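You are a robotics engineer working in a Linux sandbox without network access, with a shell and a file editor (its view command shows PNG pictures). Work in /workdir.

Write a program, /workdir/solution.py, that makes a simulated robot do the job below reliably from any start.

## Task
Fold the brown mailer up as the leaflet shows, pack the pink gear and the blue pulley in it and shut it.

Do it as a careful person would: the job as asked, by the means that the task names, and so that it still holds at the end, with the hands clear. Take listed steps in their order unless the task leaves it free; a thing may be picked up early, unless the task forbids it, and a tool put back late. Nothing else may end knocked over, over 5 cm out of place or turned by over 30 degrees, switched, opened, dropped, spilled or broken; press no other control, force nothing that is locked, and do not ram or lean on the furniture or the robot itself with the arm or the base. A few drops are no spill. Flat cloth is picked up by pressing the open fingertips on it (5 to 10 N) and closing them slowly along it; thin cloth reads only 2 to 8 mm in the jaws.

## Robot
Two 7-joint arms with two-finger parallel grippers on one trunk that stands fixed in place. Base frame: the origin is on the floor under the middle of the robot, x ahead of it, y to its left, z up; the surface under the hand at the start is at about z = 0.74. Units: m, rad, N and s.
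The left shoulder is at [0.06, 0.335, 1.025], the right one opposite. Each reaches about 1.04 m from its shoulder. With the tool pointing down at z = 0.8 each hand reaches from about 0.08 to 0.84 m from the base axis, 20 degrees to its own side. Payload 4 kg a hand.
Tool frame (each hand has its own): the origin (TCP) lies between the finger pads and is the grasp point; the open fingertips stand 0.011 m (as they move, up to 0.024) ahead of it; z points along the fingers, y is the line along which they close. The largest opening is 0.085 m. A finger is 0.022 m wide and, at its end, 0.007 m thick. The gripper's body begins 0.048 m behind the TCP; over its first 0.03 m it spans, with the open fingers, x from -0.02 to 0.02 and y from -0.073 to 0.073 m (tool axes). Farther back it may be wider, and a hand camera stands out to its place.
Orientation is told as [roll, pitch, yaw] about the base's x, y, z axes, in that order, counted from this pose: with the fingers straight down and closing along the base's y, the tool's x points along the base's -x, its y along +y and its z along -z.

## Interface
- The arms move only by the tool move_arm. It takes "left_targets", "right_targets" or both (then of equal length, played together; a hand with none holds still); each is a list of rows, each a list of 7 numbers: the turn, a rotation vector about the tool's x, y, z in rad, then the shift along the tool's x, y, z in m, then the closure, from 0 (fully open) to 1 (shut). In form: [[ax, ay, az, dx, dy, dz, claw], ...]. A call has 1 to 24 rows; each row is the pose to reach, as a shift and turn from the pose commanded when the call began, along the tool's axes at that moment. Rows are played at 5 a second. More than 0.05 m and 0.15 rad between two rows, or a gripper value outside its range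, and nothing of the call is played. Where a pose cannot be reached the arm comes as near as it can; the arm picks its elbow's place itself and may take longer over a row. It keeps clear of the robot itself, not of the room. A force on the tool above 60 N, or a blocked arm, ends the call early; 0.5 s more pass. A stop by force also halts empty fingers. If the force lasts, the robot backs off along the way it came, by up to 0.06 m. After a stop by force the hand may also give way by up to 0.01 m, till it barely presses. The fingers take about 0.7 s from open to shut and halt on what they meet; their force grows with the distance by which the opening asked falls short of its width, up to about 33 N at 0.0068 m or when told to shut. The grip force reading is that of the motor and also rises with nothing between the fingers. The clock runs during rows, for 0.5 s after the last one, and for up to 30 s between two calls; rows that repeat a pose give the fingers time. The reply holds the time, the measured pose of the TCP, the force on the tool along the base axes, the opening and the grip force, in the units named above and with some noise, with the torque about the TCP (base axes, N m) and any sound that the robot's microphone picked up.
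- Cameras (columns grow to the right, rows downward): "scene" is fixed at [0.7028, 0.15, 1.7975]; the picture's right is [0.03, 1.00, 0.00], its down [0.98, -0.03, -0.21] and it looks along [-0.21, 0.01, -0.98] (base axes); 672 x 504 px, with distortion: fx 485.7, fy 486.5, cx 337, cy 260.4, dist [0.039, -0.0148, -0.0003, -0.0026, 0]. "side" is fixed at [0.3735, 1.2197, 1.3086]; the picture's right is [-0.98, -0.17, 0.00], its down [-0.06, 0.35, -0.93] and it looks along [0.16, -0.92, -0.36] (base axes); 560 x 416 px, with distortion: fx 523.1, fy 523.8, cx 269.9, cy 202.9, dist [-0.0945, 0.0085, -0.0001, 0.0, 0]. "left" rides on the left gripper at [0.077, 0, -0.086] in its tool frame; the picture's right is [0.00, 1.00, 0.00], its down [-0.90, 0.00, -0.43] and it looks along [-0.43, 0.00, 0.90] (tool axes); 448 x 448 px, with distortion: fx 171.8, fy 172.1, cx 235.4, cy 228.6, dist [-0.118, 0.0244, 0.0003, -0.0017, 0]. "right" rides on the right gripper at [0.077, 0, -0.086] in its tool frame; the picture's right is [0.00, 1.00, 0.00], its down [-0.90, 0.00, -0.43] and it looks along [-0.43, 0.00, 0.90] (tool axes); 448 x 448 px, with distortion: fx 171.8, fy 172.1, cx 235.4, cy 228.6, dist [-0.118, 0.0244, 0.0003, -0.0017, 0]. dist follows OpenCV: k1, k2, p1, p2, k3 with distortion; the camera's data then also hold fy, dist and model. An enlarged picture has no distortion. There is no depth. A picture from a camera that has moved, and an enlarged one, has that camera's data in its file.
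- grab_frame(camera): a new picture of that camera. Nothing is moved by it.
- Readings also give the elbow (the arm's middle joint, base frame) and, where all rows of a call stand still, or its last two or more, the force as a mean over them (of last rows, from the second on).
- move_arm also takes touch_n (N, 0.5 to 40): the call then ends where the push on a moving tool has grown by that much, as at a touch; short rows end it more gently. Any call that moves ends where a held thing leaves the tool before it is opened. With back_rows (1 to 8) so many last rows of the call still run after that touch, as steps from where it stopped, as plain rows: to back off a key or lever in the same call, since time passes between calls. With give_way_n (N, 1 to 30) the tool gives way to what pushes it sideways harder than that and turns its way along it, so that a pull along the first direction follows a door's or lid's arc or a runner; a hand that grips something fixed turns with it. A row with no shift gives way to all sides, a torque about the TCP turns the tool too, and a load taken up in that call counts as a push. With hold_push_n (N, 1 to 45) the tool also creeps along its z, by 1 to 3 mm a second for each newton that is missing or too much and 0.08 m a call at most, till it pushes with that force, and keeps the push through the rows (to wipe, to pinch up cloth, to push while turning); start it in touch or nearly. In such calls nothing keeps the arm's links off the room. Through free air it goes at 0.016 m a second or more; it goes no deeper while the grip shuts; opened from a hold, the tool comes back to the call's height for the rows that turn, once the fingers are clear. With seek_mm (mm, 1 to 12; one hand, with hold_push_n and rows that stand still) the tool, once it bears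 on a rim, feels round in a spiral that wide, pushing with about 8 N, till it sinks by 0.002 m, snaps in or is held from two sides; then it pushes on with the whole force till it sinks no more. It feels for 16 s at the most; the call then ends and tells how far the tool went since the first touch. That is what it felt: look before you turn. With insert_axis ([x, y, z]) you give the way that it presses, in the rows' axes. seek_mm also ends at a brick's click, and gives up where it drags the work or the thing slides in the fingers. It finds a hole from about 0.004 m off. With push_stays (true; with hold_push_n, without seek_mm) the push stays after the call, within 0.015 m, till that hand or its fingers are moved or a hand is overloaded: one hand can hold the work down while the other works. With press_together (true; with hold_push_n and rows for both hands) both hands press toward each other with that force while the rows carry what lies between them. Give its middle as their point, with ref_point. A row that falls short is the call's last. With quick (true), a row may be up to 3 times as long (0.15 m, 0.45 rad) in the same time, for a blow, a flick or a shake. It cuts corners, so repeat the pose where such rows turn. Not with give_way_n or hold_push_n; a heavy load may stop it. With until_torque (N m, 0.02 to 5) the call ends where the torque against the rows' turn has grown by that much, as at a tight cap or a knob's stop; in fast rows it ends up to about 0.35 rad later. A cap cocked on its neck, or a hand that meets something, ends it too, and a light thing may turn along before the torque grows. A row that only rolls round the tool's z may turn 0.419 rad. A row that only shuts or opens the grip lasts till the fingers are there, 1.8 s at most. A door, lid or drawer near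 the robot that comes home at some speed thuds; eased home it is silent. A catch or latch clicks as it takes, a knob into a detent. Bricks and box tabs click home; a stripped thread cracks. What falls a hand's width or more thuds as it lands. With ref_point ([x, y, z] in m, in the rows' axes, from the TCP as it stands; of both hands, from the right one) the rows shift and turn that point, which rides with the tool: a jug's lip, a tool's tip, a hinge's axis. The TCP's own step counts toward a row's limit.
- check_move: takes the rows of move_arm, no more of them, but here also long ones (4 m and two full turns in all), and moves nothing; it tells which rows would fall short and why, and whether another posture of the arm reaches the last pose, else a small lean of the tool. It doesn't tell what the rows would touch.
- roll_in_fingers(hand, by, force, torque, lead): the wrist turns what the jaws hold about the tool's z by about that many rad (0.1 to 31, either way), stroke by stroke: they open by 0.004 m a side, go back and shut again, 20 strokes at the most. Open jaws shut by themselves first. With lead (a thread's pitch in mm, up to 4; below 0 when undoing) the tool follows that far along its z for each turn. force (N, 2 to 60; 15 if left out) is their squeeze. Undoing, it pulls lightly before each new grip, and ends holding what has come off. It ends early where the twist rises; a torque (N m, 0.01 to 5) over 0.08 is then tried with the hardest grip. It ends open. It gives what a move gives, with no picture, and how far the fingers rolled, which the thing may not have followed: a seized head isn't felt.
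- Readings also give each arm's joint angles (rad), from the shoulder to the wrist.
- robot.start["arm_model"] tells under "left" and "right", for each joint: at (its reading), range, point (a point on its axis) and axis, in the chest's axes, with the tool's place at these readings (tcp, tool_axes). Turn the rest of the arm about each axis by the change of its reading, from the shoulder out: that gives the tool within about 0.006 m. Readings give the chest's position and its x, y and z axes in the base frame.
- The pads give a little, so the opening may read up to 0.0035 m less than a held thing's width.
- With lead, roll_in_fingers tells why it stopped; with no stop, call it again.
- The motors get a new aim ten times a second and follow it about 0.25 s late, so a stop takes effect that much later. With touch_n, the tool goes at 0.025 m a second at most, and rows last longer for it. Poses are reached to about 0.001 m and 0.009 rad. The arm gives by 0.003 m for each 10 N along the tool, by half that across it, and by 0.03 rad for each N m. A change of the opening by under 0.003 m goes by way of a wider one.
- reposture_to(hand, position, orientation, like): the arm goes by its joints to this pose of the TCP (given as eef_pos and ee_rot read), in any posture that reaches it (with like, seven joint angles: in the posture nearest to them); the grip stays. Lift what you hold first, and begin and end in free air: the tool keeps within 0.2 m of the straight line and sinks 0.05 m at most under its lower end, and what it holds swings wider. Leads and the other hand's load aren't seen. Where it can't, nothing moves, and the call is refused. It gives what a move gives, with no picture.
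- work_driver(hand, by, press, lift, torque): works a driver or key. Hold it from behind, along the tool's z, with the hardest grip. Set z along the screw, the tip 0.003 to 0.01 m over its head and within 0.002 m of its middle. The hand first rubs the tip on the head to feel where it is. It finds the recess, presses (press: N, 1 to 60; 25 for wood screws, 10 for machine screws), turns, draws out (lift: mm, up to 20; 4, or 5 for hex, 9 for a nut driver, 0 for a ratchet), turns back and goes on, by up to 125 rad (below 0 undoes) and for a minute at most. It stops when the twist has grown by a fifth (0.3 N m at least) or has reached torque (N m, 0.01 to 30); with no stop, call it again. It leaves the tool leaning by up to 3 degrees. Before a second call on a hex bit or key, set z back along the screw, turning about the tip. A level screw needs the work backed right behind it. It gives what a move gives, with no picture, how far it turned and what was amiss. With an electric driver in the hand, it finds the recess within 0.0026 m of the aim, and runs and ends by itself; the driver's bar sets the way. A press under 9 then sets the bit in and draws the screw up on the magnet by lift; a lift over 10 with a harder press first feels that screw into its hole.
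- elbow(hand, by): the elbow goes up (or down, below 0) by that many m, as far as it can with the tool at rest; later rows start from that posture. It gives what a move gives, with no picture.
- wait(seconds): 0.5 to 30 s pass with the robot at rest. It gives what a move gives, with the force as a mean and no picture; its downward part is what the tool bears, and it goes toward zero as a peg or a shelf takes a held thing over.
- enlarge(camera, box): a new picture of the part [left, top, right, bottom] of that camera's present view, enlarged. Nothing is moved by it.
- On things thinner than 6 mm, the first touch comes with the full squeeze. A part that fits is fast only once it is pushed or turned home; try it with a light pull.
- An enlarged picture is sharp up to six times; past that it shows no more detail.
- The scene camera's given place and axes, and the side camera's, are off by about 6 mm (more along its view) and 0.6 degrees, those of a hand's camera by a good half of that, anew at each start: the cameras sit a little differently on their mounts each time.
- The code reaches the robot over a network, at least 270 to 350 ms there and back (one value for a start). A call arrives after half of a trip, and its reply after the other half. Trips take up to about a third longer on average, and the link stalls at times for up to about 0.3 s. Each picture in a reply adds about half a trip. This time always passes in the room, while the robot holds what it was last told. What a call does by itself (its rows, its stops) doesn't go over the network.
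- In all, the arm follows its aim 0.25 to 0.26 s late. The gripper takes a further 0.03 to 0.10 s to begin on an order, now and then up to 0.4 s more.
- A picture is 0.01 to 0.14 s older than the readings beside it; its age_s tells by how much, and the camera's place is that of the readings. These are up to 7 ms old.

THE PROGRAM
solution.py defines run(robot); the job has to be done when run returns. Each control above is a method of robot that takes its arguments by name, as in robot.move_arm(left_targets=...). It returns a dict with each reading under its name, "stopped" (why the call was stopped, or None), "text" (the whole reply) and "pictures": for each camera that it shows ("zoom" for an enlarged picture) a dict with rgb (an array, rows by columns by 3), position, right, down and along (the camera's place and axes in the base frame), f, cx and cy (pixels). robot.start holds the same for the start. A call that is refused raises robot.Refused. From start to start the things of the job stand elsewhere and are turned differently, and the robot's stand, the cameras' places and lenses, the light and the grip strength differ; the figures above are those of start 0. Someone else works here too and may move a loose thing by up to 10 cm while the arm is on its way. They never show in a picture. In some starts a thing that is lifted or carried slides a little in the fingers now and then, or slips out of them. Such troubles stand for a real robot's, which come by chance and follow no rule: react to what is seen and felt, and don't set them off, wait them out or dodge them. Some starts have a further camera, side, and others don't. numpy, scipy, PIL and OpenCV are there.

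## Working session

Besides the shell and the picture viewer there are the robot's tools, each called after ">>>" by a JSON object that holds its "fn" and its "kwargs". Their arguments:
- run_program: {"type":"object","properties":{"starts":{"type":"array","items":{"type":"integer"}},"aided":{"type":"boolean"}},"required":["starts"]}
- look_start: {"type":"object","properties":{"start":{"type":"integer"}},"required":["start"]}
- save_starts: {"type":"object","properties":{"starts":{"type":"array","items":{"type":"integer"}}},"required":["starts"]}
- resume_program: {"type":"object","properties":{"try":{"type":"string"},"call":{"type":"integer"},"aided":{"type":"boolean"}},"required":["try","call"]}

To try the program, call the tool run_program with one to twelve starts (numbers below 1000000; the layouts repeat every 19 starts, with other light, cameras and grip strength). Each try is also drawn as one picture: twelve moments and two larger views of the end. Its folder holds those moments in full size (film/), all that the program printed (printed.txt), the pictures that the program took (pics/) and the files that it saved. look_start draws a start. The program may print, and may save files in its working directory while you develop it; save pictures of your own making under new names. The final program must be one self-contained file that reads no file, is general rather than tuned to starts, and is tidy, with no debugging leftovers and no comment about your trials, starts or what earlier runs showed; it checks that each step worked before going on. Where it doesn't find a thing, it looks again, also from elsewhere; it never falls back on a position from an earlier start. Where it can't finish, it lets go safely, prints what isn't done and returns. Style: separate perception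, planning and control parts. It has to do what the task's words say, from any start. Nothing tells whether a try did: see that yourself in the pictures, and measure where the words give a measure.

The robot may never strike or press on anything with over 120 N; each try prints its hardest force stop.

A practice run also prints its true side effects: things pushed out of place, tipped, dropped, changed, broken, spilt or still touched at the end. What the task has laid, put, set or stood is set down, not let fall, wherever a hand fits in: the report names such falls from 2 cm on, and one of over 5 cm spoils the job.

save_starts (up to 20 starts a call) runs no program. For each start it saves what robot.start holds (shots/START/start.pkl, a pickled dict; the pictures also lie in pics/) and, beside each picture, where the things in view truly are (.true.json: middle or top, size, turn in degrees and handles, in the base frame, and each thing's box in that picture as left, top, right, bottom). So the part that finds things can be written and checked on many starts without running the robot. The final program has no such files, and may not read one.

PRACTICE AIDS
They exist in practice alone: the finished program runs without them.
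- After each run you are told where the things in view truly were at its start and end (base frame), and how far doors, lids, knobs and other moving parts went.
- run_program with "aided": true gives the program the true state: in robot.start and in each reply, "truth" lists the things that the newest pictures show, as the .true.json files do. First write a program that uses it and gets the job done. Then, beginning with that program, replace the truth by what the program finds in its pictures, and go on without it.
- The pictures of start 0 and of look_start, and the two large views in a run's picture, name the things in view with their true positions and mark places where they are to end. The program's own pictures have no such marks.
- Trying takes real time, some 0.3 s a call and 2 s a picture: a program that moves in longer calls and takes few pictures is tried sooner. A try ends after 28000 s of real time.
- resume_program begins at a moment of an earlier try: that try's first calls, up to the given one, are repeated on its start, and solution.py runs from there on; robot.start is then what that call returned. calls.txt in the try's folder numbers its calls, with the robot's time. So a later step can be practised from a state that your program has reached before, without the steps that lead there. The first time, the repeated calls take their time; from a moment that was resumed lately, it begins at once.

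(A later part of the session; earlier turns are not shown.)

```bash
cd /workdir/my && cat src/d_control.py src/z_dev.py build.py
```

```text
# ======================================================================================
# Control: the two arms, in the base frame
# ======================================================================================

FINGERS_DOWN = np.diag([-1.0, 1.0, -1.0])
MAX_OPENING = 85.0


class Setback(Exception):
    """A step did not work out."""


def tip_ahead(w):
    """How far the fingertips stand ahead of the TCP at this opening."""
    return np.sqrt(57.5 ** 2 - (max(w, 0) / 2 - 5.7) ** 2) - 33.5


def tcp(hand):
    return hand.backed(tip_ahead(hand.w)).t / 1000


def tilt_to(back):
    axis = np.cross(EZ, back)
    return turn(axis, np.degrees(np.arccos(np.clip(back[2], -1, 1)))).R if axis @ axis > 1e-12 else np.eye(3)


def wrist_blend(s, a, b, share):
    """A pose between a and b that turns the wrist the way round that its joint allows."""
    def twist(hand):
        camera = tilt_to(-hand.R[:, 2]).T @ hand.R[:, 0]
        return (np.degrees(np.arctan2(s * camera[1], -camera[0])) + 45) % 360 - 45

    back = unit(-a.R[:, 2] * (1 - share) - b.R[:, 2] * share)
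    R = tilt_to(back) @ turn(EZ, -s * (twist(a) * (1 - share) + twist(b) * share)).R @ FINGERS_DOWN
    return Frame(R, a.t + (b.t - a.t) * share, a.w + (b.w - a.w) * share)


def twist_between(s, a, b):
    poses = [wrist_blend(s, a, b, share) for share in np.linspace(0, 1, 7)]
    return 6 * max(angle_between(p, q) for p, q in zip(poses, poses[1:]))


class Arms:
    """Plays ways of hand poses. `aim` holds the pose that each hand was last told."""

    def __init__(self, robot):
        self.robot, self.reading = robot, robot.start
        self.aim = {s: Frame(w=min(self.opening(s), MAX_OPENING)) for s in SIDES}
        self.settle(*SIDES)

    def value(self, s, name):
        return np.asarray(self.reading[f'{NAME[s]}_{name}'], float)

    def opening(self, s):
        return float(self.value(s, 'opening')) * 1000

    def force(self, s):
        return self.value(s, 'force')

    def elbow(self, s):
        return self.value(s, 'elbow') * 1000

    def measured(self, s):
        R = Rotation.from_euler('xyz', self.value(s, 'ee_rot')).as_matrix() @ FINGERS_DOWN
        w = self.opening(s)
        return Frame(R, self.value(s, 'eef_pos') * 1000 + R[:, 2] * tip_ahead(w), w)

    def settle(self, *sides):
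        """Take the measured poses as the commanded ones, as is true of a hand that touches nothing."""
        for s in sides:
            hand, w = self.measured(s), self.aim[s].w
            self.aim[s] = hand.backed(tip_ahead(hand.w) - tip_ahead(w)).opened(w)

    def leaning_on(self, s, hand, force):
        """The pose to command so that the springy arm bears this force with its hand at `hand`."""
        reach = unit((hand.t - (60, -335 * s, 0)) * (1, 1, 0))
        give = np.diag([.72, .72, .52]) + .17 * (np.outer(reach, EZ) + np.outer(EZ, reach))
        return hand.moved(-give @ force)

    def bear(self, hands, force):
        """Press the hands, which are to touch a surface at these poses, on it with this force."""
        self.move({s: [hand.moved(unit(force) * 6), self.leaning_on(s, hand, force)] for s, hand in hands.items()}, 5)
        for _ in range(6):
            lack = {s: force - self.force(s) for s in hands}
            if all(np.linalg.norm(f) < 2 + .1 * np.linalg.norm(force) for f in lack.values()):
                return
            self.move({s: [self.leaning_on(s, self.aim[s], .8 * f)] for s, f in lack.items()}, 4)
        raise Setback('the fingers found nothing to press on')

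    def take(self, reply):
        self.reading = reply

    def wait(self, seconds):
        self.take(self.robot.wait(seconds=seconds))

    def move(self, ways, step=40, spin=7.5):
        """Play the hands' ways together, waypoint by waypoint, by at most `step` and `spin` a row."""
        rows = {s: [] for s in ways}
        for i in range(max(map(len, ways.values()))):
            legs = {s: (rows[s][-1] if rows[s] else self.aim[s], way[min(i, len(way) - 1)]) for s, way in ways.items()}
            count = int(np.ceil(max(max(1, np.linalg.norm(b.t - a.t) / step, twist_between(s, a, b) / spin,
                                        abs(b.w - a.w) / 25) for s, (a, b) in legs.items()) - 1e-6))
            for s, (a, b) in legs.items():
                rows[s] += [wrist_blend(s, a, b, (j + 1) / count) for j in range(count)]
        done, total = 0, len(next(iter(rows.values())))
        while done < total:
            done += self.play({s: row[done:done + 24] for s, row in rows.items()})

    def play(self, rows):
        """One call of the robot. Gives the number of rows that are done with."""
        targets = {}
        for s, poses in rows.items():
            start, axes = tcp(self.aim[s]), self.aim[s].R.T
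            targets[f'{NAME[s]}_targets'] = [
                [*Rotation.from_matrix(axes @ hand.R).as_rotvec().tolist(),
                 *(axes @ (tcp(hand) - start)).tolist(), float(np.clip(1 - hand.w / MAX_OPENING, 0, 1))]
                for hand in poses]
        try:
            self.take(self.robot.move_arm(**targets))
        except self.robot.Refused as refusal:
            raise Setback(f'a move was refused: {refusal}') from None
        stop, count = self.reading['stopped'], len(next(iter(rows.values())))
        if stop:
            row = re.search(r'row (\d+)', stop)
            count = min(count, int(row.group(1))) if row else count
        for s, poses in rows.items():
            self.aim[s] = poses[count - 1]
        short = [s for s in rows if np.linalg.norm(self.measured(s).t - self.aim[s].t) > 30
                 or angle_between(self.measured(s), self.aim[s]) > 9]
        if stop or short:
            self.settle(*rows)
        if stop and 'left the tool' in stop:
            return max(count - 1, 1)
        if stop or short:
            raise Setback(stop or f'the {NAME[short[0]]} hand fell short of its pose')
        return count




# ---------------- development shim ----------------
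import sys, pickle, base64, time, traceback
np.set_printoptions(precision=1, suppress=True, linewidth=200)
class Dev:
    n = 0; truth = {}; shown = {}; pic = 0; job = None; t = 0
def log(*a):
    with open('log.txt', 'a') as f: print(*a, file=f)
def fm(v, d=0): return '[' + ' '.join(f'{x:.{d}f}' if abs(x) >= .5 / 10 ** d else '0' for x in v) + ']'
def short(n): return ''.join(w[0] for w in n.split()[2:])
def true_pose():
    m = Dev.truth.get('brown mailer')
    return m and lying(m['centre'][0] * 1000, m['centre'][1] * 1000, 740, m['yaw'])
class Spy:
    def __init__(s, robot): s.r = robot; s.start = robot.start; s.Refused = robot.Refused; s.see(robot.start)
    def see(s, rep):
        Dev.truth.update({t['name']: t for t in rep.get('truth') or []}); Dev.t = rep.get('time_s', Dev.t)
    def __getattr__(s, name):
        def call(**kw):
            try: rep = getattr(s.r, name)(**kw)
            finally: Dev.n += 1
            s.see(rep); return rep
        return call
def where():
    fs = [f for f in traceback.extract_stack() if f.name in Job.__dict__ and f.lineno < DEV0 and f.name not in ('locate', 'which', 'go', 'go_both', 'attempt', 'look')]
    return '>'.join(f'{f.name[:9]}:{f.lineno - JOB0}' for f in fs[-2:])
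def changes():
    out = ''
    for n, t in sorted(Dev.truth.items()):
        if 'now' in t and n.startswith('brown') and abs(t['now'] - Dev.shown.get(n, 0)) > 1.9:
            out += f" {short(n)}={t['now']:.0f}"; Dev.shown[n] = t['now']
    for n in PARTS:
        t = Dev.truth.get(n); T = true_pose()
        if t and T:
            p = vec(*t['centre']) * 1000
            if np.linalg.norm(p - Dev.shown.get(n, p * 0)) > 2.5:
                out += f" {n[5:9]}{fm(T.inv()(p))}" + (f"t{t['tilt']:.0f}" if t.get('tilt', 0) > 2 else ''); Dev.shown[n] = p
    return out
_move = Arms.move
def move(self, ways, *a, **k):
    try: _move(self, ways, *a, **k)
    finally:
        P = Dev.job.pose or Frame(); T = true_pose(); o = ''
        for s in SIDES:
            F = P.R.T @ self.force(s)
            if s in ways or np.linalg.norm(F) > 4:
                o += f" {NAME[s][0]}{fm((P.inv() * self.measured(s)).t) if s in ways else ''}" + (f'F{fm(F)}' if np.linalg.norm(F) > 2 else '') + (f'w{self.opening(s):.1f}' if s in ways and self.opening(s) > .6 else '')
                j = self.value(s, 'joint angles')
                if s in ways and abs(j[6]) > 2.95: o += f'j7={j[6]:.2f}'
                if s in ways and (j[5] < .12 or abs(j[4]) > 1.5): o += f'j56={j[4]:.1f},{j[5]:.2f}'
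        if T and Dev.job.pose:
            e = P.inv() * T
            if np.linalg.norm(e.t) > 2.5 or abs(e.yaw) > 1.5: o += f' m{fm([*e.t[:2], e.yaw])}'
            if Dev.truth['brown mailer']['tilt'] > 1: o += f" tilt{Dev.truth['brown mailer']['tilt']}"
        log(f'{Dev.n} {where()}{o}{changes()}'); keep()
Arms.move = move
_take = Arms.take
def take(self, rep):
    _take(self, rep)
    extra = [l for l in rep['text'].split('\n') if l.strip() and not l.startswith(('time_s', 'left_', 'right_', 'chest', 'left joints', 'right joints', 'stops so'))]
    if extra: log('  note:', ' / '.join(extra)[:160])
Arms.take = take
_fit = fit_mailer
def fit_mailer(views, pose, folds, **k):
    t0 = time.process_time(); r = _fit(views, pose, folds, **k); loose = [n for n in folds if abs(r[1][n] - folds[n]) > .7]; T = true_pose(); e = r[0].inv() * T if T else pose.inv() * r[0]
    log(f"{Dev.n} FIT {where()} ag{r[2]:.2f} {'err' if T else 'shift'}{fm([*e.t[:2], e.yaw], 1)} " + ' '.join(f'{n if isinstance(n, str) else NAME[n[1]][0] + n[0]}={r[1].get(n, 0):.0f}' for n in loose) + ' |' + changes())
    if SAVE:
        Dev.pic += 1
        pickle.dump(dict(views=[(v.camera, {k: (cv2.imencode('.png', x)[1] if k == 'rgb' else x) for k, x in v.picture.items()}, v.spheres, v.error, v.mat) for v in views], pose=(pose.R, pose.t), folds=folds, loose=loose, k=k, truth=dict(Dev.truth), where=where()), open(f'fit{Dev.n:03d}.pkl', 'wb'))
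    return r
_vinit = View.__init__
def vinit(self, camera, picture, spheres, error, mat): _vinit(self, camera, picture, spheres, error, mat); self.spheres = spheres
View.__init__ = vinit
def keep():
    with open('states.pkl', 'ab') as f: pickle.dump(state(Dev.job), f)
_locate = Job.locate
def locate(self, views):
    r = _locate(self, views); keep(); return r
Job.locate = locate
def state(job):
    F = lambda f: f and (f.R.tolist(), f.t.tolist(), f.w)
    return dict(n=Dev.n, pose=F(job.pose), folds=job.folds, places={k: v.tolist() for k, v in job.places.items()}, first=job.prier, grips=job.grips, aim={s: F(job.arms.aim[s]) for s in SIDES},
                mat=job.eyes.mat.tolist(), errors={k: v.tolist() for k, v in job.eyes.errors.items()}, shown=Dev.shown, truth=Dev.truth)
def run(robot):
    job = Dev.job = Job(Spy(robot)); first = 0
    if STATE:
        first, S = pickle.loads(base64.b64decode(STATE)); Dev.n = S['n']; job.pose = S['pose'] and Frame(*S['pose']); job.folds = S['folds']; job.prier = S['first']; job.grips = S['grips']
        job.places = {k: np.array(v) for k, v in S['places'].items()}; job.arms.aim = {s: Frame(*f) for s, f in S['aim'].items()}; job.eyes.mat = np.array(S['mat'])
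        job.eyes.errors = {k: np.array(v) for k, v in S['errors'].items()}; Dev.truth = {**S['truth'], **Dev.truth}; Dev.shown = S['shown']
    if CODE:
        try: exec(CODE, {**globals(), 'job': job, 'self': job})
        except Setback as e: log('!! SETBACK', e)
        return
    for i, (what, step) in list(enumerate(job.steps()))[first:LAST]:
        pickle.dump((i, state(job)), open(f'state{i}.pkl', 'wb')); log(f'== {i} {what} call {Dev.n} t={Dev.t:.0f} first={job.prier} pose {fm([*job.pose.t, job.pose.yaw]) if job.pose else None} mat{fm(job.eyes.mat)}')
        def logged():
            try: step()
            except Setback as e: log('!! SETBACK', e); raise
        if not job.attempt(what, logged, TRIES): print('FAILED', what); log('== FAILED', what); return
    if LAST > 20: job.withdraw()
    pickle.dump((i + 1, state(job)), open(f'state{i + 1}.pkl', 'wb')); log(f'== end call {Dev.n} t={Dev.t:.0f}'); print('finished')
#!/usr/bin/env python3
"""build.py [final] | [run=NNN[_startS] stage=K | call=N] [last=K] [tries=N] [save=0/1] [extra=file] [code=file]"""
import sys,glob,base64,pickle
o=dict(a.split('=') if '=' in a else (a,1) for a in sys.argv[1:])
parts=[open('/workdir/my/src/'+n).read().strip('\n') for n in('a_geometry.py','b_perception.py','c_planning.py','d_control.py','e_job.py')]
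src='\n\n\n'.join(parts)+'\n'
if 'final' not in o:
    job0=('\n\n\n'.join(parts[:4])+'\n\n\n').count('\n'); st=None
    if 'run' in o:
        d=(glob.glob(f"/workdir/runs/{o['run']}")+glob.glob(f"/workdir/runs/{o['run']}_*"))[0]
        if 'call' in o:
            f=open(d+'/states.pkl','rb'); S=None
            while f.peek(1):
                x=pickle.load(f)
                if x['n']==int(o['call']): S=x
            raw=pickle.dumps((int(o.get('stage',0)),S))
        else: raw=open(f"{d}/state{o['stage']}.pkl",'rb').read()
        st=base64.b64encode(raw).decode(); print('resume',d.split('/')[-1],'call',pickle.loads(raw)[1]['n'])
    code=open(o['code']).read() if 'code' in o else None
    src+=f"\nDEV0={src.count(chr(10))}; JOB0={job0}; STATE={st!r}; CODE={code!r}; LAST={o.get('last',99)}; TRIES={o.get('tries',1)}; SAVE={o.get('save',1)}\n"+open('/workdir/my/src/z_dev.py').read()
    if 'extra' in o: src+=open(o['extra']).read()
open('/workdir/solution.py','w').write(src); compile(src,'s','exec')
```

```bash
cd /workdir/my && cat src/a_geometry.py src/b_perception.py
```

```text
"""Fold a roll-end mailer from its blank, pack a gear and a pulley in it and shut it.

Lengths are in mm, angles in degrees and forces in N. The mailer's frame has its origin under the
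middle of the floor, X to the right, Y toward the lid and Z up. A side is -1 (left) or +1 (right).

The parts are: geometry, perception, planning (hand poses), control (the arms) and the job itself.
"""
import re

import cv2
import numpy as np
from scipy.optimize import least_squares
from scipy.spatial.transform import Rotation

# ======================================================================================
# Geometry
# ======================================================================================

EX, EY, EZ = np.eye(3)
LEFT, RIGHT = -1, 1
SIDES = (LEFT, RIGHT)
NAME = {LEFT: 'left', RIGHT: 'right'}


def vec(*values):
    return np.array(values, float)


def unit(v):
    return np.asarray(v, float) / np.linalg.norm(v)


def cos(a):
    return np.cos(np.radians(a))


def sin(a):
    return np.sin(np.radians(a))


def wrap(a):
    return (a + 180) % 360 - 180


class Frame:
    """A rigid motion. As a hand's pose, t is the point between the fingertips and w the opening."""

    def __init__(self, R=np.eye(3), t=(0, 0, 0), w=None):
        self.R, self.t, self.w = np.array(R, float), np.array(t, float), w

    def __mul__(self, other):
        return Frame(self.R @ other.R, self.R @ other.t + self.t, other.w)

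    def __call__(self, points):
        return np.asarray(points, float) @ self.R.T + self.t

    def inv(self):
        return Frame(self.R.T, -self.R.T @ self.t)

    def moved(self, step):
        return Frame(self.R, self.t + step, self.w)

    def backed(self, distance):
        return self.moved(-self.R[:, 2] * distance)

    def opened(self, w):
        return Frame(self.R, self.t, w)

    @property
    def yaw(self):
        return np.degrees(np.arctan2(self.R[1, 0], self.R[0, 0]))


def turn(axis, angle, about=(0, 0, 0)):
    R = Rotation.from_rotvec(unit(axis) * np.radians(angle)).as_matrix()
    return Frame(R, np.asarray(about, float) - R @ np.asarray(about, float))


def lying(x, y, z, yaw):
    return turn(EZ, yaw).moved(vec(x, y, z))


def blend(a, b, share):
    spin = Rotation.from_matrix(b.R @ a.R.T).as_rotvec()
    R = Rotation.from_rotvec(spin * share).as_matrix() @ a.R
    return Frame(R, a.t + (b.t - a.t) * share, a.w + (b.w - a.w) * share)


def angle_between(a, b):
    return np.degrees(Rotation.from_matrix(b.R @ a.R.T).magnitude())


CARD = 3.0
FLOOR_Y, WALL_Y, LID_Y = 51.5, 112.5, 212.1              # creases across the blank
EAR_X, WING_X = 85.0, 77.3                               # creases of the flaps
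OUTER_X, TOP_X, INNER_X = 88.2, 149.4, 156.1             # creases of a rolled side
WALL = WALL_Y - FLOOR_Y
BLANK_MIDDLE, BLANK_RADIUS = vec(0, 40, 0), 235          # the circle around the flat blank
MAT_SIZE = vec(410, 640)
PART_HEIGHT, PART_WIDTH = 17.0, 48.0


def make_panels():
    """name -> (parent, crease axis, point on the crease, outline on the flat blank)"""
    def whole(half):
        return half + [(-x, y) for x, y in reversed(half)]

    def across(parent, y, half):
        return parent, EX * np.sign(y), (0, y, CARD / 2), whole(half)

    def along(parent, x, outline):
        return parent, -EY * np.sign(x), (x, 0, CARD / 2), [(np.sign(x) * u, v) for u, v in outline]

    panels = {
        'floor': (None, None, None, whole([(88.2, -51.5), (88.2, 51.5)])),
        'front': across('floor', -FLOOR_Y, [(85, -51.5), (85, -112.6), (10.8, -112.6), (5.5, -103.3)]),
        'back': across('floor', FLOOR_Y, [(85, 51.5), (85, 112.8)]),
        'lid': across('back', WALL_Y, [(77.7, 112.5), (77.7, 213)]),
        'tuck': across('lid', LID_Y, [(72.5, 212.1), (72.5, 247), (70, 257), (62, 265), (52, 267.7)]),
    }
    ear = [(85, 54.5), (128.3, 55.3), (132.2, 59), (132.2, 94.6), (107.8, 108.9), (85, 110.3)]
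    wing = [(77.3, 115.5), (85, 116.5), (95, 120), (112, 135), (129, 158), (129, 188), (77.3, 205.7)]
    for s in SIDES:
        panels['front ear', s] = along('front', s * EAR_X, [(x, -y) for x, y in ear])
        panels['back ear', s] = along('back', s * EAR_X, ear)
        panels['wing', s] = along('lid', s * WING_X, wing)
        panels['outer', s] = along('floor', s * OUTER_X, [(88.2, -53), (150, -53), (150, 53), (88.2, 53)])
        panels['top', s] = along(('outer', s), s * TOP_X,
                                 [(149.4, -48.5), (156.1, -48.2), (156.1, 48.2), (149.4, 48.5)])
        panels['inner', s] = along(('top', s), s * INNER_X,
                                   [(156.1, -48.2), (215.5, -45.7), (215.5, 45.7), (156.1, 48.2)])
    return panels


PANELS = make_panels()


def crease(name, angle):
    """The motion of a panel that is folded by this angle while its parent lies flat."""
    return turn(PANELS[name][1], angle, PANELS[name][2])


def panel_frames(folds):
    """Where each panel is in the mailer's frame; creases that `folds` doesn't name are flat."""
    frames = {'floor': Frame()}
    for name, (parent, *_) in PANELS.items():
        if parent is not None:
            frames[name] = frames[parent] * crease(name, folds[name]) if folds.get(name) else frames[parent]
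    return frames


# ======================================================================================
# Perception
# ======================================================================================

CELL = 4.0                                               # of the maps of the table
MAP_X, MAP_Y = np.arange(0, 1200, CELL), np.arange(-640, 640, CELL)
MOUNT_ERROR = {'scene': vec(6, 6, 9, .6, .6, .6), 'left': vec(3.5, 3.5, 4, .35, .35, .35),
               'right': vec(3.5, 3.5, 4, .35, .35, .35)}


def robot_spheres(hand, elbow, side):
    """Spheres (x, y, z, radius) that cover an arm, given its hand's pose and its elbow."""
    w = hand.w
    local = [(0, 0, -88, 32), (0, 0, -125, 44), (0, 0, -175, 52), (0, 0, -230, 52), (0, 0, -285, 55),
             (92, 0, -122, 28)]
    for k in SIDES:
        local += [(0, k * (w / 2 + 4), -8, 14), (0, k * (w / 2 + 7), -28, 15), (0, k * (w / 2 + 19), -50, 20),
                  (0, k * (w / 4 + 10), -62, 21), (0, k * (w * .3 + 32), -76, 22), (0, k * 45, -105, 26),
                  (65, k * 22, -182, 38)]
    local = np.array(local)
    spheres = [np.column_stack([hand(local[:, :3]), local[:, 3]])]
    for a, b in ((hand((0, 0, -333)), elbow), (elbow, vec(60, -335 * side, 1025))):
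        spheres.append(np.column_stack([np.linspace(a, b, 9), np.full(9, 60)]))
    return np.vstack(spheres)


class View:
    """One picture with its camera and with the parts of the robot that may hide things in it."""

    def __init__(self, camera, picture, spheres, error, mat):
        self.camera, self.picture, self.error = camera, picture, error
        axes = np.column_stack([picture[key] for key in ('right', 'down', 'along')])
        self.mount = Frame(axes, np.asarray(picture['position']) * 1000)
        self.clear = self.unhidden(spheres)
        self.classify(mat)

    def pose(self, error=None):
        error = self.error if error is None else error
        return self.mount * Frame(Rotation.from_rotvec(np.radians(error[3:])).as_matrix(), error[:3])

    def project(self, points, error=None):
        p = self.pose(error).inv()(points)
        depth = np.maximum(p[..., 2], 1)
        x, y = np.clip(p[..., 0] / depth, -3, 3), np.clip(p[..., 1] / depth, -3, 3)
        k1, k2, p1, p2, k3 = self.picture.get('dist', np.zeros(5))
        r2 = x * x + y * y
        gain = 1 + r2 * (k1 + r2 * (k2 + r2 * k3))
        x, y = x * gain + 2 * p1 * x * y + p2 * (r2 + 2 * x * x), y * gain + 2 * p2 * x * y + p1 * (r2 + 2 * y * y)
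        c = self.picture
        return np.stack([c['cx'] + c['f'] * x, c['cy'] + c.get('fy', c['f']) * y], -1)

    def unhidden(self, spheres):
        """1 at the pixels that none of the spheres covers, 0 at the others and at the border."""
        c = self.picture
        rows, columns = c['rgb'].shape[:2]
        pixels = np.stack(np.meshgrid(np.arange(1.5, columns, 4), np.arange(1.5, rows, 4)), -1)
        matrix = np.array([[c['f'], 0, c['cx']], [0, c.get('fy', c['f']), c['cy']], [0, 0, 1]])
        rays = np.insert(cv2.undistortPoints(pixels.reshape(-1, 1, 2), matrix, c.get('dist'))[:, 0], 2, 1, axis=1)
        centres = self.pose().inv()(spheres[:, :3])
        grazing = (centres ** 2).sum(1) - spheres[:, 3] ** 2
        reach = rays @ centres[grazing > 0].T / np.linalg.norm(rays, axis=1, keepdims=True)
        clear = (reach < np.sqrt(grazing[grazing > 0])).all(1).reshape(pixels.shape[:2])
        return np.pad(cv2.resize(clear.astype(np.float32), (columns, rows))[3:-3, 3:-3], 3)

    def shows(self, points):
        """Which points are within the picture and not behind the robot."""
        return self.sample(self.clear, self.project(points[None]))[0] > .5

    def sample(self, image, uv):
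        uv = uv.astype(np.float32)
        return cv2.remap(image, uv[..., 0], uv[..., 1], cv2.INTER_LINEAR, borderMode=cv2.BORDER_REPLICATE)

    def classify(self, mat):
        """Tell card, gear and pulley by their colours, taking the mat around this point as grey."""
        rgb = cv2.GaussianBlur(self.picture['rgb'].astype(np.float32), (0, 0), 0.7)
        red, green, blue = np.moveaxis(np.log(rgb + 4), 2, 0)
        warmth, greenness = red - blue, green - (red + blue) / 2
        x, y = np.meshgrid(np.linspace(-190, 190, 45), np.linspace(-300, 300, 63))
        uv = self.project(mat + np.stack([x, y, 0 * x], -1))
        warm, tint = self.sample(warmth, uv), self.sample(greenness, uv)
        grey = (self.sample(self.clear, uv) > .5) & (abs(warm - .09) < .27) & (abs(tint - .04) < .06)
        cast = (np.percentile(warm[grey], 35), np.median(tint[grey])) if grey.sum() > 30 else (.09, .04)
        warmth, greenness = warmth - cast[0], greenness - cast[1]
        r, g, b = np.moveaxis(rgb, 2, 0)
        self.part = {'pink gear': (greenness < -.22) & (warmth > .15) | (r > 245) & (b - g > 9),
                     'blue pulley': (warmth < -.55) & (greenness > -.2) | (b > 245) & (g - r > 45)}
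        glare = np.clip((r - 240) / 12, 0, 1)
        self.card = np.clip(warmth / (.5 - .28 * glare), 0, 1).astype(np.float32)
        self.card[self.part['pink gear']] = 0
        self.mat = mat

    def on_table(self, points):
        """Where the lines of sight through these points meet the table."""
        eye = self.pose().t
        rays = points - eye
        return eye + rays * ((self.mat[2] - eye[2]) / np.minimum(rays[:, 2:], -5))

    def table_map(self, image, z):
        """An image laid out on the plane at this height, and where that plane is in sight."""
        x, y = np.meshgrid(MAP_X, MAP_Y, indexing='ij')
        uv = self.project(np.stack([x, y, np.full_like(x, z)], -1))
        return self.sample(image.astype(np.float32), uv), self.sample(self.clear, uv) > .5

    def card_map(self, z):
        """+1 where the table is seen to be brown, -1 where it is seen not to be, 0 where it is hidden."""
        card, seen = self.table_map(self.card, z)
        return ((2 * card - 1) * seen).astype(np.float32)


def make_rim():
    """name -> (points on the panel's outline, on its two faces; their directions along the outline)"""
    rim = {}
    for name, (*_, outline) in PANELS.items():
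        corners = np.column_stack([outline, np.zeros(len(outline))])
        points, directions = [], []
        for a, b in zip(corners, np.roll(corners, -1, 0)):
            count = int(np.linalg.norm(b - a) / 7)
            points += [a + (b - a) * (i + 1) / (count + 1) for i in range(count)]
            directions += [unit(b - a)] * count
        rim[name] = np.stack([points, points + CARD * EZ]), np.array(directions)
    return rim


RIM = make_rim()


def rim_points(folds):
    frames = panel_frames(folds)
    return np.concatenate([frames[name](points) for name, (points, _) in RIM.items()], 1)


def draw_mailer(folds, to_pixels, shape):
    """The mailer's silhouette; `to_pixels` takes points from its frame into the image."""
    mask = np.zeros(shape, np.uint8)
    for name, frame in panel_frames(folds).items():
        outline = np.array(PANELS[name][3])
        for z in (0, CARD / 2, CARD):
            corners = frame(np.column_stack([outline, np.full(len(outline), z)]))
            points = np.linspace(corners, np.roll(corners, -1, 0), 4, endpoint=False, axis=1).reshape(-1, 3)
            cv2.fillPoly(mask, [np.round(to_pixels(points) * 16).astype(np.int32)], 1, shift=4)
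    return mask


def match_outline(view, pose, folds, reach):
    """Pair the points of the expected silhouette with the edge of the card, up to `reach` mm away.

    Gives the points' indices (face, number), their normals in the picture, the edges and how many
    points were in sight.
    """
    frames = panel_frames(folds)
    points = pose(rim_points(folds))
    directions = np.concatenate([d @ (pose.R @ frames[name].R).T for name, (_, d) in RIM.items()])
    uv = view.project(points)
    tangent = view.project(points[0] + directions) - uv[0]
    normal = tangent[:, ::-1] * (1, -1) / (np.linalg.norm(tangent, axis=1, keepdims=True) + 1e-9)
    mask = draw_mailer(folds, lambda p: view.project(pose(p)), view.card.shape).astype(np.float32)

    def covered(centres, steps):
        return view.sample(mask, centres[:, None] + normal[:, None] * np.array(steps)[:, None]).mean(1)

    middle = uv.mean(0)
    normal[covered(middle, (3, 5)) > covered(middle, (-3, -5))] *= -1
    face = (((uv[1] - uv[0]) * normal).sum(1) > 0).astype(int)
    number = np.arange(len(face))
    uv, points = uv[face, number], points[face, number]
    over_mat = (abs(view.on_table(points) - view.mat)[:, :2] < MAT_SIZE / 2 - 8).all(1)
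    on_rim = (covered(uv, (2, 4, 6)) < .15) & (covered(uv, (-2, -4)) > .9) & view.shows(points) & over_mat
    face, number, uv, normal, points = (a[on_rim] for a in (face, number, uv, normal, points))
    if not len(uv):
        return (face, number), normal, uv, 0

    span = np.maximum(reach * view.picture['f'] / np.linalg.norm(points - view.mount.t, axis=1), 2.5)
    steps = np.arange(-np.ceil(span.max()) - 4, np.ceil(span.max()) + 4.1, .5)
    profile = view.sample(view.card, uv[:, None] + normal[:, None] * steps[:, None])
    inside = (profile[:, :-14] + profile[:, 2:-12] + profile[:, 4:-10]) / 3
    outside = (profile[:, 10:-4] + profile[:, 12:-2] + profile[:, 14:]) / 3
    place = steps[7:-7]
    fall = inside - outside + .5 * (profile[:, 6:-8] - profile[:, 8:-6])
    fall = np.where(abs(place) <= span[:, None], fall - .25 * abs(place) / span[:, None], -1)
    row, best = np.arange(len(uv)), fall.argmax(1)
    high, low = inside[row, best], outside[row, best]
    window = profile[row[:, None], best[:, None] + np.arange(3, 12)]
    share = np.clip((window - low[:, None]) / np.maximum(high - low, .1)[:, None], 0, 1)
    edge = uv + normal * (place[best] + (share.sum(1) - 4.5) * .5)[:, None]
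    found = (high - low > .4) & (low < .4)
    return (face[found], number[found]), normal[found], edge[found], len(uv)


def fit_mailer(views, pose, folds, calibrate=False, reaches=(18, 10, 5, 4)):
    """Fit the mailer's outline to the views, starting from this pose and these folds.

    The folded creases are fitted too, but for those that a finished side holds fast; with
    `calibrate`, so are the errors of the cameras' mounts. Gives the pose, the folds, the share of
    the outline in sight that agrees with the pictures, and those errors.
    """
    fast = {(part, s) for s in SIDES if folds.get(('inner', s), 0) > 80
            for part in ('outer', 'top', 'inner', 'front ear', 'back ear')}
    loose = [name for name, angle in folds.items() if angle and name not in fast]
    cameras = sorted({view.camera for view in views}) if calibrate else []
    spread = np.concatenate([(100, 100, 1 if calibrate else 1e-3, 30, .7), [6] * len(loose),
                             *[MOUNT_ERROR[camera] for camera in cameras]])

    def unpack(x):
        x = x * spread
        angles = {**folds, **{name: folds[name] + d for name, d in zip(loose, x[5:])}}
        errors = dict(zip(cameras, x[5 + len(loose):].reshape(-1, 6)))
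        return lying(*(pose.t + x[:3]), pose.yaw + x[3]), angles, errors, x[4]

    def misses(x, pairs):
        at, angles, errors, blur = unpack(x)
        points = at(rim_points(angles))
        return np.concatenate([((view.project(points[index], errors.get(view.camera)) - edge) * normal).sum(1) + blur
                               for view, (index, normal, edge, _) in zip(views, pairs)])

    x, agreement = np.zeros(len(spread)), 0
    for reach in reaches:
        at, angles, errors, _ = unpack(x)
        for view in views:
            view.error = errors.get(view.camera, view.error)
        pairs = [match_outline(view, at, angles, reach) for view in views]
        if sum(len(pair[2]) for pair in pairs) < 15:
            return pose, folds, 0, {}
        for _ in range(2):
            weight = 1 / np.hypot(1, misses(x, pairs) / (reach / 4)) / 1.5
            x = least_squares(lambda x: np.concatenate([misses(x, pairs) * weight, x]), x, max_nfev=4).x
        agreement = (abs(misses(x, pairs)) < 2).sum() / sum(pair[3] for pair in pairs)
    at, angles, errors, _ = unpack(x)
    return at, angles, agreement, errors


def outline_template(mask, inner, outer):
    """Weights that sum to +1 over a mask, or over a band inside it, and to -1 over a band around it."""
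    def grown(cells):
        kernel = cv2.getStructuringElement(cv2.MORPH_ELLIPSE, (2 * abs(cells) + 1,) * 2)
        return (cv2.dilate if cells > 0 else cv2.erode)(mask, kernel).astype(np.float32)

    within, around = mask - grown(-inner), grown(outer) - mask
    return within / max(within.sum(), 1) - around / max(around.sum(), 1)


def slide(table, template):
    """The template's response with its middle at each cell of the map."""
    rows, columns = np.array(template.shape) // 2
    table = cv2.copyMakeBorder(table, rows, rows, columns, columns, cv2.BORDER_CONSTANT)
    return cv2.matchTemplate(table, template, cv2.TM_CCORR)


def peak(score, near, radius):
    x, y = np.meshgrid(MAP_X, MAP_Y, indexing='ij')
    score = np.where(np.hypot(x - near[0], y - near[1]) < radius, score, -9)
    i, j = np.unravel_index(score.argmax(), score.shape)
    return score[i, j], MAP_X[i], MAP_Y[j]


def find_mat(views, near):
    """The middle of the mat: grey, with the wooden table all around it."""
    mask = np.pad(np.ones((MAT_SIZE / CELL).astype(int) | 1, np.uint8), 4)
    score = sum(slide(view.card_map(near[2]), -outline_template(mask, 6, 3)) for view in views)
    _, x, y = peak(score, near, 400)
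    return vec(x, y, near[2])


def search_mailer(views, near, folds, radius, turns):
    """The likeliest pose of the mailer within this radius of `near` and turned by one of `turns`."""
    size = 151
    tables = [view.card_map(near.t[2]) for view in views]
    best = (-np.inf, near)
    for spin in turns:
        pose, score = lying(*near.t, near.yaw + spin), 0
        for view, table in zip(views, tables):
            mask = draw_mailer(folds, lambda p: (view.on_table(pose(p)) - near.t)[:, 1::-1] / CELL + size // 2,
                               (size, size))
            score = score + slide(table, outline_template(mask, 10, 6))
        value, x, y = peak(score, near.t, radius)
        if value > best[0]:
            best = (value, lying(x, y, near.t[2], pose.yaw))
    return best[1]


def likeliest(views, pose, choices, lead=0):
    """The index of the folds among `choices` whose silhouette suits the views best.

    The first choice has a lead of so many square millimetres.
    """
    scores = lead * np.eye(len(choices))[0]
    for view in views:
        pixel = np.linalg.norm(pose.t - view.mount.t) / view.picture['f']
        evidence = (2 * view.card - 1) * view.clear * pixel ** 2
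        for i, folds in enumerate(choices):
            scores[i] += (draw_mailer(folds, lambda p: view.project(pose(p)), evidence.shape) * evidence).sum()
    return int(scores.argmax())


def find_part(view, name, z, near, radius):
    """The middle of the gear or the pulley, standing at height z near this point, or None."""
    colour, seen = view.table_map(view.part[name], z + PART_HEIGHT / 2)
    mask = cv2.morphologyEx(((colour > .5) & seen).astype(np.uint8), cv2.MORPH_CLOSE, np.ones((3, 3)))
    blobs, _ = cv2.findContours(mask, cv2.RETR_EXTERNAL, cv2.CHAIN_APPROX_NONE)
    found = []
    for blob in blobs:
        hull = cv2.convexHull(blob)
        moments = cv2.moments(hull)
        width = (2 * np.sqrt(moments['m00'] / np.pi) + 1) * CELL
        length = (2 * cv2.minEnclosingCircle(hull)[1] + 1) * CELL
        if .8 * PART_WIDTH < width < 1.45 * PART_WIDTH and length < 1.35 * width:
            at = vec(MAP_X[0] + moments['m01'] / moments['m00'] * CELL,
                     MAP_Y[0] + moments['m10'] / moments['m00'] * CELL, z)
            if np.linalg.norm((at - near)[:2]) < radius:
                found.append((abs(width - 1.1 * PART_WIDTH), at))
    return min(found, key=lambda pair: pair[0])[1] if found else None


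def lies_in(view, name, pose):
    """Whether a good share of the gear or the pulley shows within the mailer's walls."""
    x, y = np.meshgrid(np.arange(-75, 76, 2), np.arange(-48, 49, 2))
    uv = view.project(pose(np.stack([x, y, np.full(x.shape, PART_HEIGHT)], -1)))
    return 4 * view.sample(view.part[name] * view.clear, uv).sum() > .25 * PART_WIDTH ** 2


class Eyes:
    """Takes pictures and keeps what is known about the mat and the cameras' mounts."""

    def __init__(self, robot, arms):
        self.robot, self.arms = robot, arms
        self.mat = vec(550, 0, 740)
        self.errors = {camera: np.zeros(6) for camera in MOUNT_ERROR}

    def views(self, cameras=('scene', 'left', 'right')):
        pictures = {camera: self.robot.grab_frame(camera=camera)['pictures'][camera] for camera in cameras}
        spheres = np.vstack([robot_spheres(self.arms.measured(s), self.arms.elbow(s), s) for s in SIDES])
        return [View(camera, picture, spheres, self.errors[camera], self.mat) for camera, picture in pictures.items()]

    def take_bearings(self, views):
        for _ in range(2):
            self.mat = find_mat(views, self.mat)
            for view in views:
                view.classify(self.mat)
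```

```bash
cd /workdir/my && cat sm.sh lg.sh c1.py; ls ../runs | tail -20; grep -n "== 8" ../runs/063_start9/log.txt; sed -n '/== 8/,$p' ../runs/063_start9/log.txt | head -60
```

```text
#!/bin/bash
# sm.sh run : summary
for d in $(ls -d /workdir/runs/$1_* | sort -t t -k4 -n); do echo "# $(basename $d) $(grep -m1 '^== 2' $d/log.txt | sed 's/.*first=/p=/') $(grep -c 'heard: click' $d/log.txt) clicks $(tail -1 $d/log.txt | cut -c1-60)"; awk '/^== [0-9]/{st=$2} /!!|note/&&!/heard: click/{print "   " st " @" last " " $0} /^[0-9]/{last=$1}' $d/log.txt | cut -c1-190 | head -${2:-7}; done
#!/bin/bash
# lg.sh [run] [from-stage-regex]
d=$(ls -d /workdir/runs/${1:-*}* | tail -1); if [ -n "$2" ]; then sed -n "/^== $2/,/^== ${3:-ZZ}/p" $d/log.txt; else cat $d/log.txt; fi
s=LEFT; Dev.n=182
job.pose=lying(475,-35,740,-91); job.folds={'front':87,'back':86,('front ear',1):-13,('front ear',-1):80,('back ear',-1):80,**side_folds(s,CAUGHT)}; job.grips={RIGHT:'back wall'}
job.arms.aim[s]=Frame(w=60); job.arms.settle(s); job.arms.aim[s].w=0; job.arms.aim[-s]=job.pose*back_grip(-s,86); job.look()
go=job.go
def P(z): return OFF_LID * pointing((s*82,-8,z),EZ,-EY)
def T(): log('    ',{short(n):t['now'] for n,t in Dev.truth.items() if 'left' in n and ('top' in n or 'inner' in n or 'outer' in n)})
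go(s,P(110)); go(s,P(72)); T()
for z in (64,60,56,52,48): go(s,P(z),step=2); T()
go(s,P(100)); job.arms.wait(3); T()
054_start2
055_start2
056_start2
057_start2
058_start2
059_start0
059_start1
059_start3
059_start4
060_start4
061_start1
062_start0
063_start10
063_start11
063_start3
063_start5
063_start6
063_start7
063_start8
063_start9
203:== 8 shut the lid call 296 t=538 first=-1 pose [472 -42 740 -90] mat[496 -40 740]
== 8 shut the lid call 296 t=538 first=-1 pose [472 -42 740 -90] mat[496 -40 740]
297 shut_lid:512>hover:117 l[-198 -25 150] r[162 56 174]w36.2
300 FIT shut_lid:512>hover:118 ag1.00 err[-1.3 0.8 0.2]  |
301 shut_lid:513>pinch:48 r[154 55 171]w36.2
302 shut_lid:513>pinch:49 r[62 54 128]w36.2
303 shut_lid:513>pinch:52 r[62 54 128]w3.2 m[0 -3 0] l=4 gear[-39 23 12] pull[31 17 12]
304 shut_lid:514>fold_wing:502 l[-183 90 147] m[1 -3 0]
305 shut_lid:514>fold_wing:503 l[-112 76 121] m[1 -3 0]
306 shut_lid:514>fold_wing:504 l[-58 20 114]j56=-0.2,-0.06 m[2 -4 0] llw=127
307 shut_lid:514>fold_wing:505 l[-48 35 114]F[-1 -2 0]j56=-0.2,-0.39 llw=154 gear[-38 23 11]
309 shut_lid:514>fold_wing:507 l[-132 17 132] llw=88
310 shut_lid:515 l[-103 76 144]w46.4
311 shut_lid:516 l[-71 45 137]w46.4 m[0 -3 0]
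312 shut_lid:518 l[-60 53 136]w5.6 m[1 -4 0] llw=172 gear[-40 23 12]
313 shut_lid:522>release:60 r[61 54 128]w36.1 m[1 -4 0]
314 shut_lid:522>release:62 r[144 55 166]w36.1 m[1 -4 0]
315 shut_lid:523>fold_wing:502 r[182 90 148] m[1 -4 0]
316 shut_lid:523>fold_wing:503 r[110 77 121] m[1 -4 0]
317 shut_lid:523>fold_wing:504 r[60 21 115]F[4 1 -1] m[-23 -26 -20] l=1 rlw=30 gear[-36 18 12] pull[33 14 12]
318 shut_lid:523>fold_wing:505 lF[-8 0 0] r[51 34 115]F[8 -1 0]j56=-0.0,-0.13 m[-23 -22 -18] rlw=57 gear[-36 18 12] pull[33 14 12]
320 shut_lid:523>fold_wing:507 r[133 18 134] m[3 -7 -2] rlw=30 gear[-36 15 12] pull[33 9 12]
321 shut_lid:524 r[279 35 240] m[4 -6 -1]
322 shut_lid:526>carry_mai:67 l[-40 55 136]w4.8 m[23 -3 0] gear[-35 14 12] pull[33 8 12]
323 shut_lid:527 r[37 87 237]F[1 1 -2] m[5 -6 0]
326 FIT shut_lid:528 ag0.85 err[-0.9 0.8 0.2] back=87 rwing=86 |
327 shut_lid:530 r[-16 84 191]
328 shut_lid:531 r[-18 18 159]F[-1 1 6] m[-11 -12 -11] l=4 tf=113 gear[-34 14 12] pull[34 8 12]
330 shut_lid:534 l[-65 -12 97]F[0 3 2]w4.6j56=0.5,0.03 r[-12 -48 70]F[-1 -2 1] m[-3 15 5] tilt3 l=61 riw=84 rwt=95 tf=106 gear[-34 9 15]t3 pull[34 3 14]t3
331 shut_lid:538 r[-7 0 118] m[-3 14 6] tilt3 bw=91 fw=85 rlw=-2 tf=102
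332 shut_lid:539 r[-6 -6 103]F[0 2 7] m[-4 13 6] tilt2
333 shut_lid:540>release:60 l[-66 -13 97]w14.4j56=0.5,0.04 rF[0 2 4] m[-3 9 5] llw=165 l=64 gear[-34 10 12] pull[34 4 12]
334 shut_lid:540>release:62 l[-94 -19 99]w14.1j56=0.5,0.11 m[-6 8 3] llw=105 rlw=-4 gear[-35 11 11] pull[34 4 11]
335 shut_lid:541 l[-202 -26 151]F[-1 2 1] m[-6 8 4]
338 FIT shut_lid:542 ag0.94 err[-1.4 0.9 0.4] back=91 lwing=88 lid=64 tuck=99 |
339 shut_lid:543 r[-5 -29 65]F[3 2 11] m[-2 -10 0] l=89 rlw=-26 tf=90 gear[-36 12 11] pull[35 4 11]
341 shut_lid:545 r[-7 -25 128] m[-2 -12 0]
342 shut_lid:546 r[201 -25 151] m[-2 -12 0]
345 FIT shut_lid:548>gauge:111 ag0.89 err[-0.4 1.7 0.2] back=90 rwing=81 lid=56 tuck=96 |
!! SETBACK the lid does not stay shut
346 withdraw:576>let_go:76 l[-225 -1 202]
347 withdraw:577>stand_by:82 l[-371 -37 250]w59.5
348 withdraw:576>let_go:76 r[232 -12 204]
349 withdraw:577>stand_by:82 r[284 -82 252]w60.4
350 shut_lid:512>hover:117 l[-200 -22 149] r[160 55 174]w36.3
353 FIT shut_lid:512>hover:118 ag0.87 err[-1.4 1.6 0.3] front=86 rwing=78 lid=46 tuck=107 |
354 shut_lid:513>pinch:48 r[152 55 170]w36.3
355 shut_lid:513>pinch:49 r[62 55 128]w36.3
356 shut_lid:513>pinch:52 r[61 55 128]
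!! SETBACK the fingers missed the lid
357 withdraw:576>let_go:76 l[-232 -24 202]
358 withdraw:577>stand_by:82 l[-374 -37 251]w60.7
359 let_go:74>release:60 r[61 54 128]w32.2
360 let_go:74>release:62 r[117 56 153]w32.2
361 withdraw:577>stand_by:82 r[284 -81 249]w60.2
362 shut_lid:512>hover:117 l[-203 -26 150] r[161 55 174]w36.0
365 FIT shut_lid:512>hover:118 ag0.88 err[-1.3 1.5 0.3] rwing=77 lid=44 tuck=109 |
366 shut_lid:513>pinch:48 r[153 54 170]w36.0
367 shut_lid:513>pinch:49 r[63 53 128]w36.0
368 shut_lid:513>pinch:52 r[62 54 127]
!! SETBACK the fingers missed the lid
```

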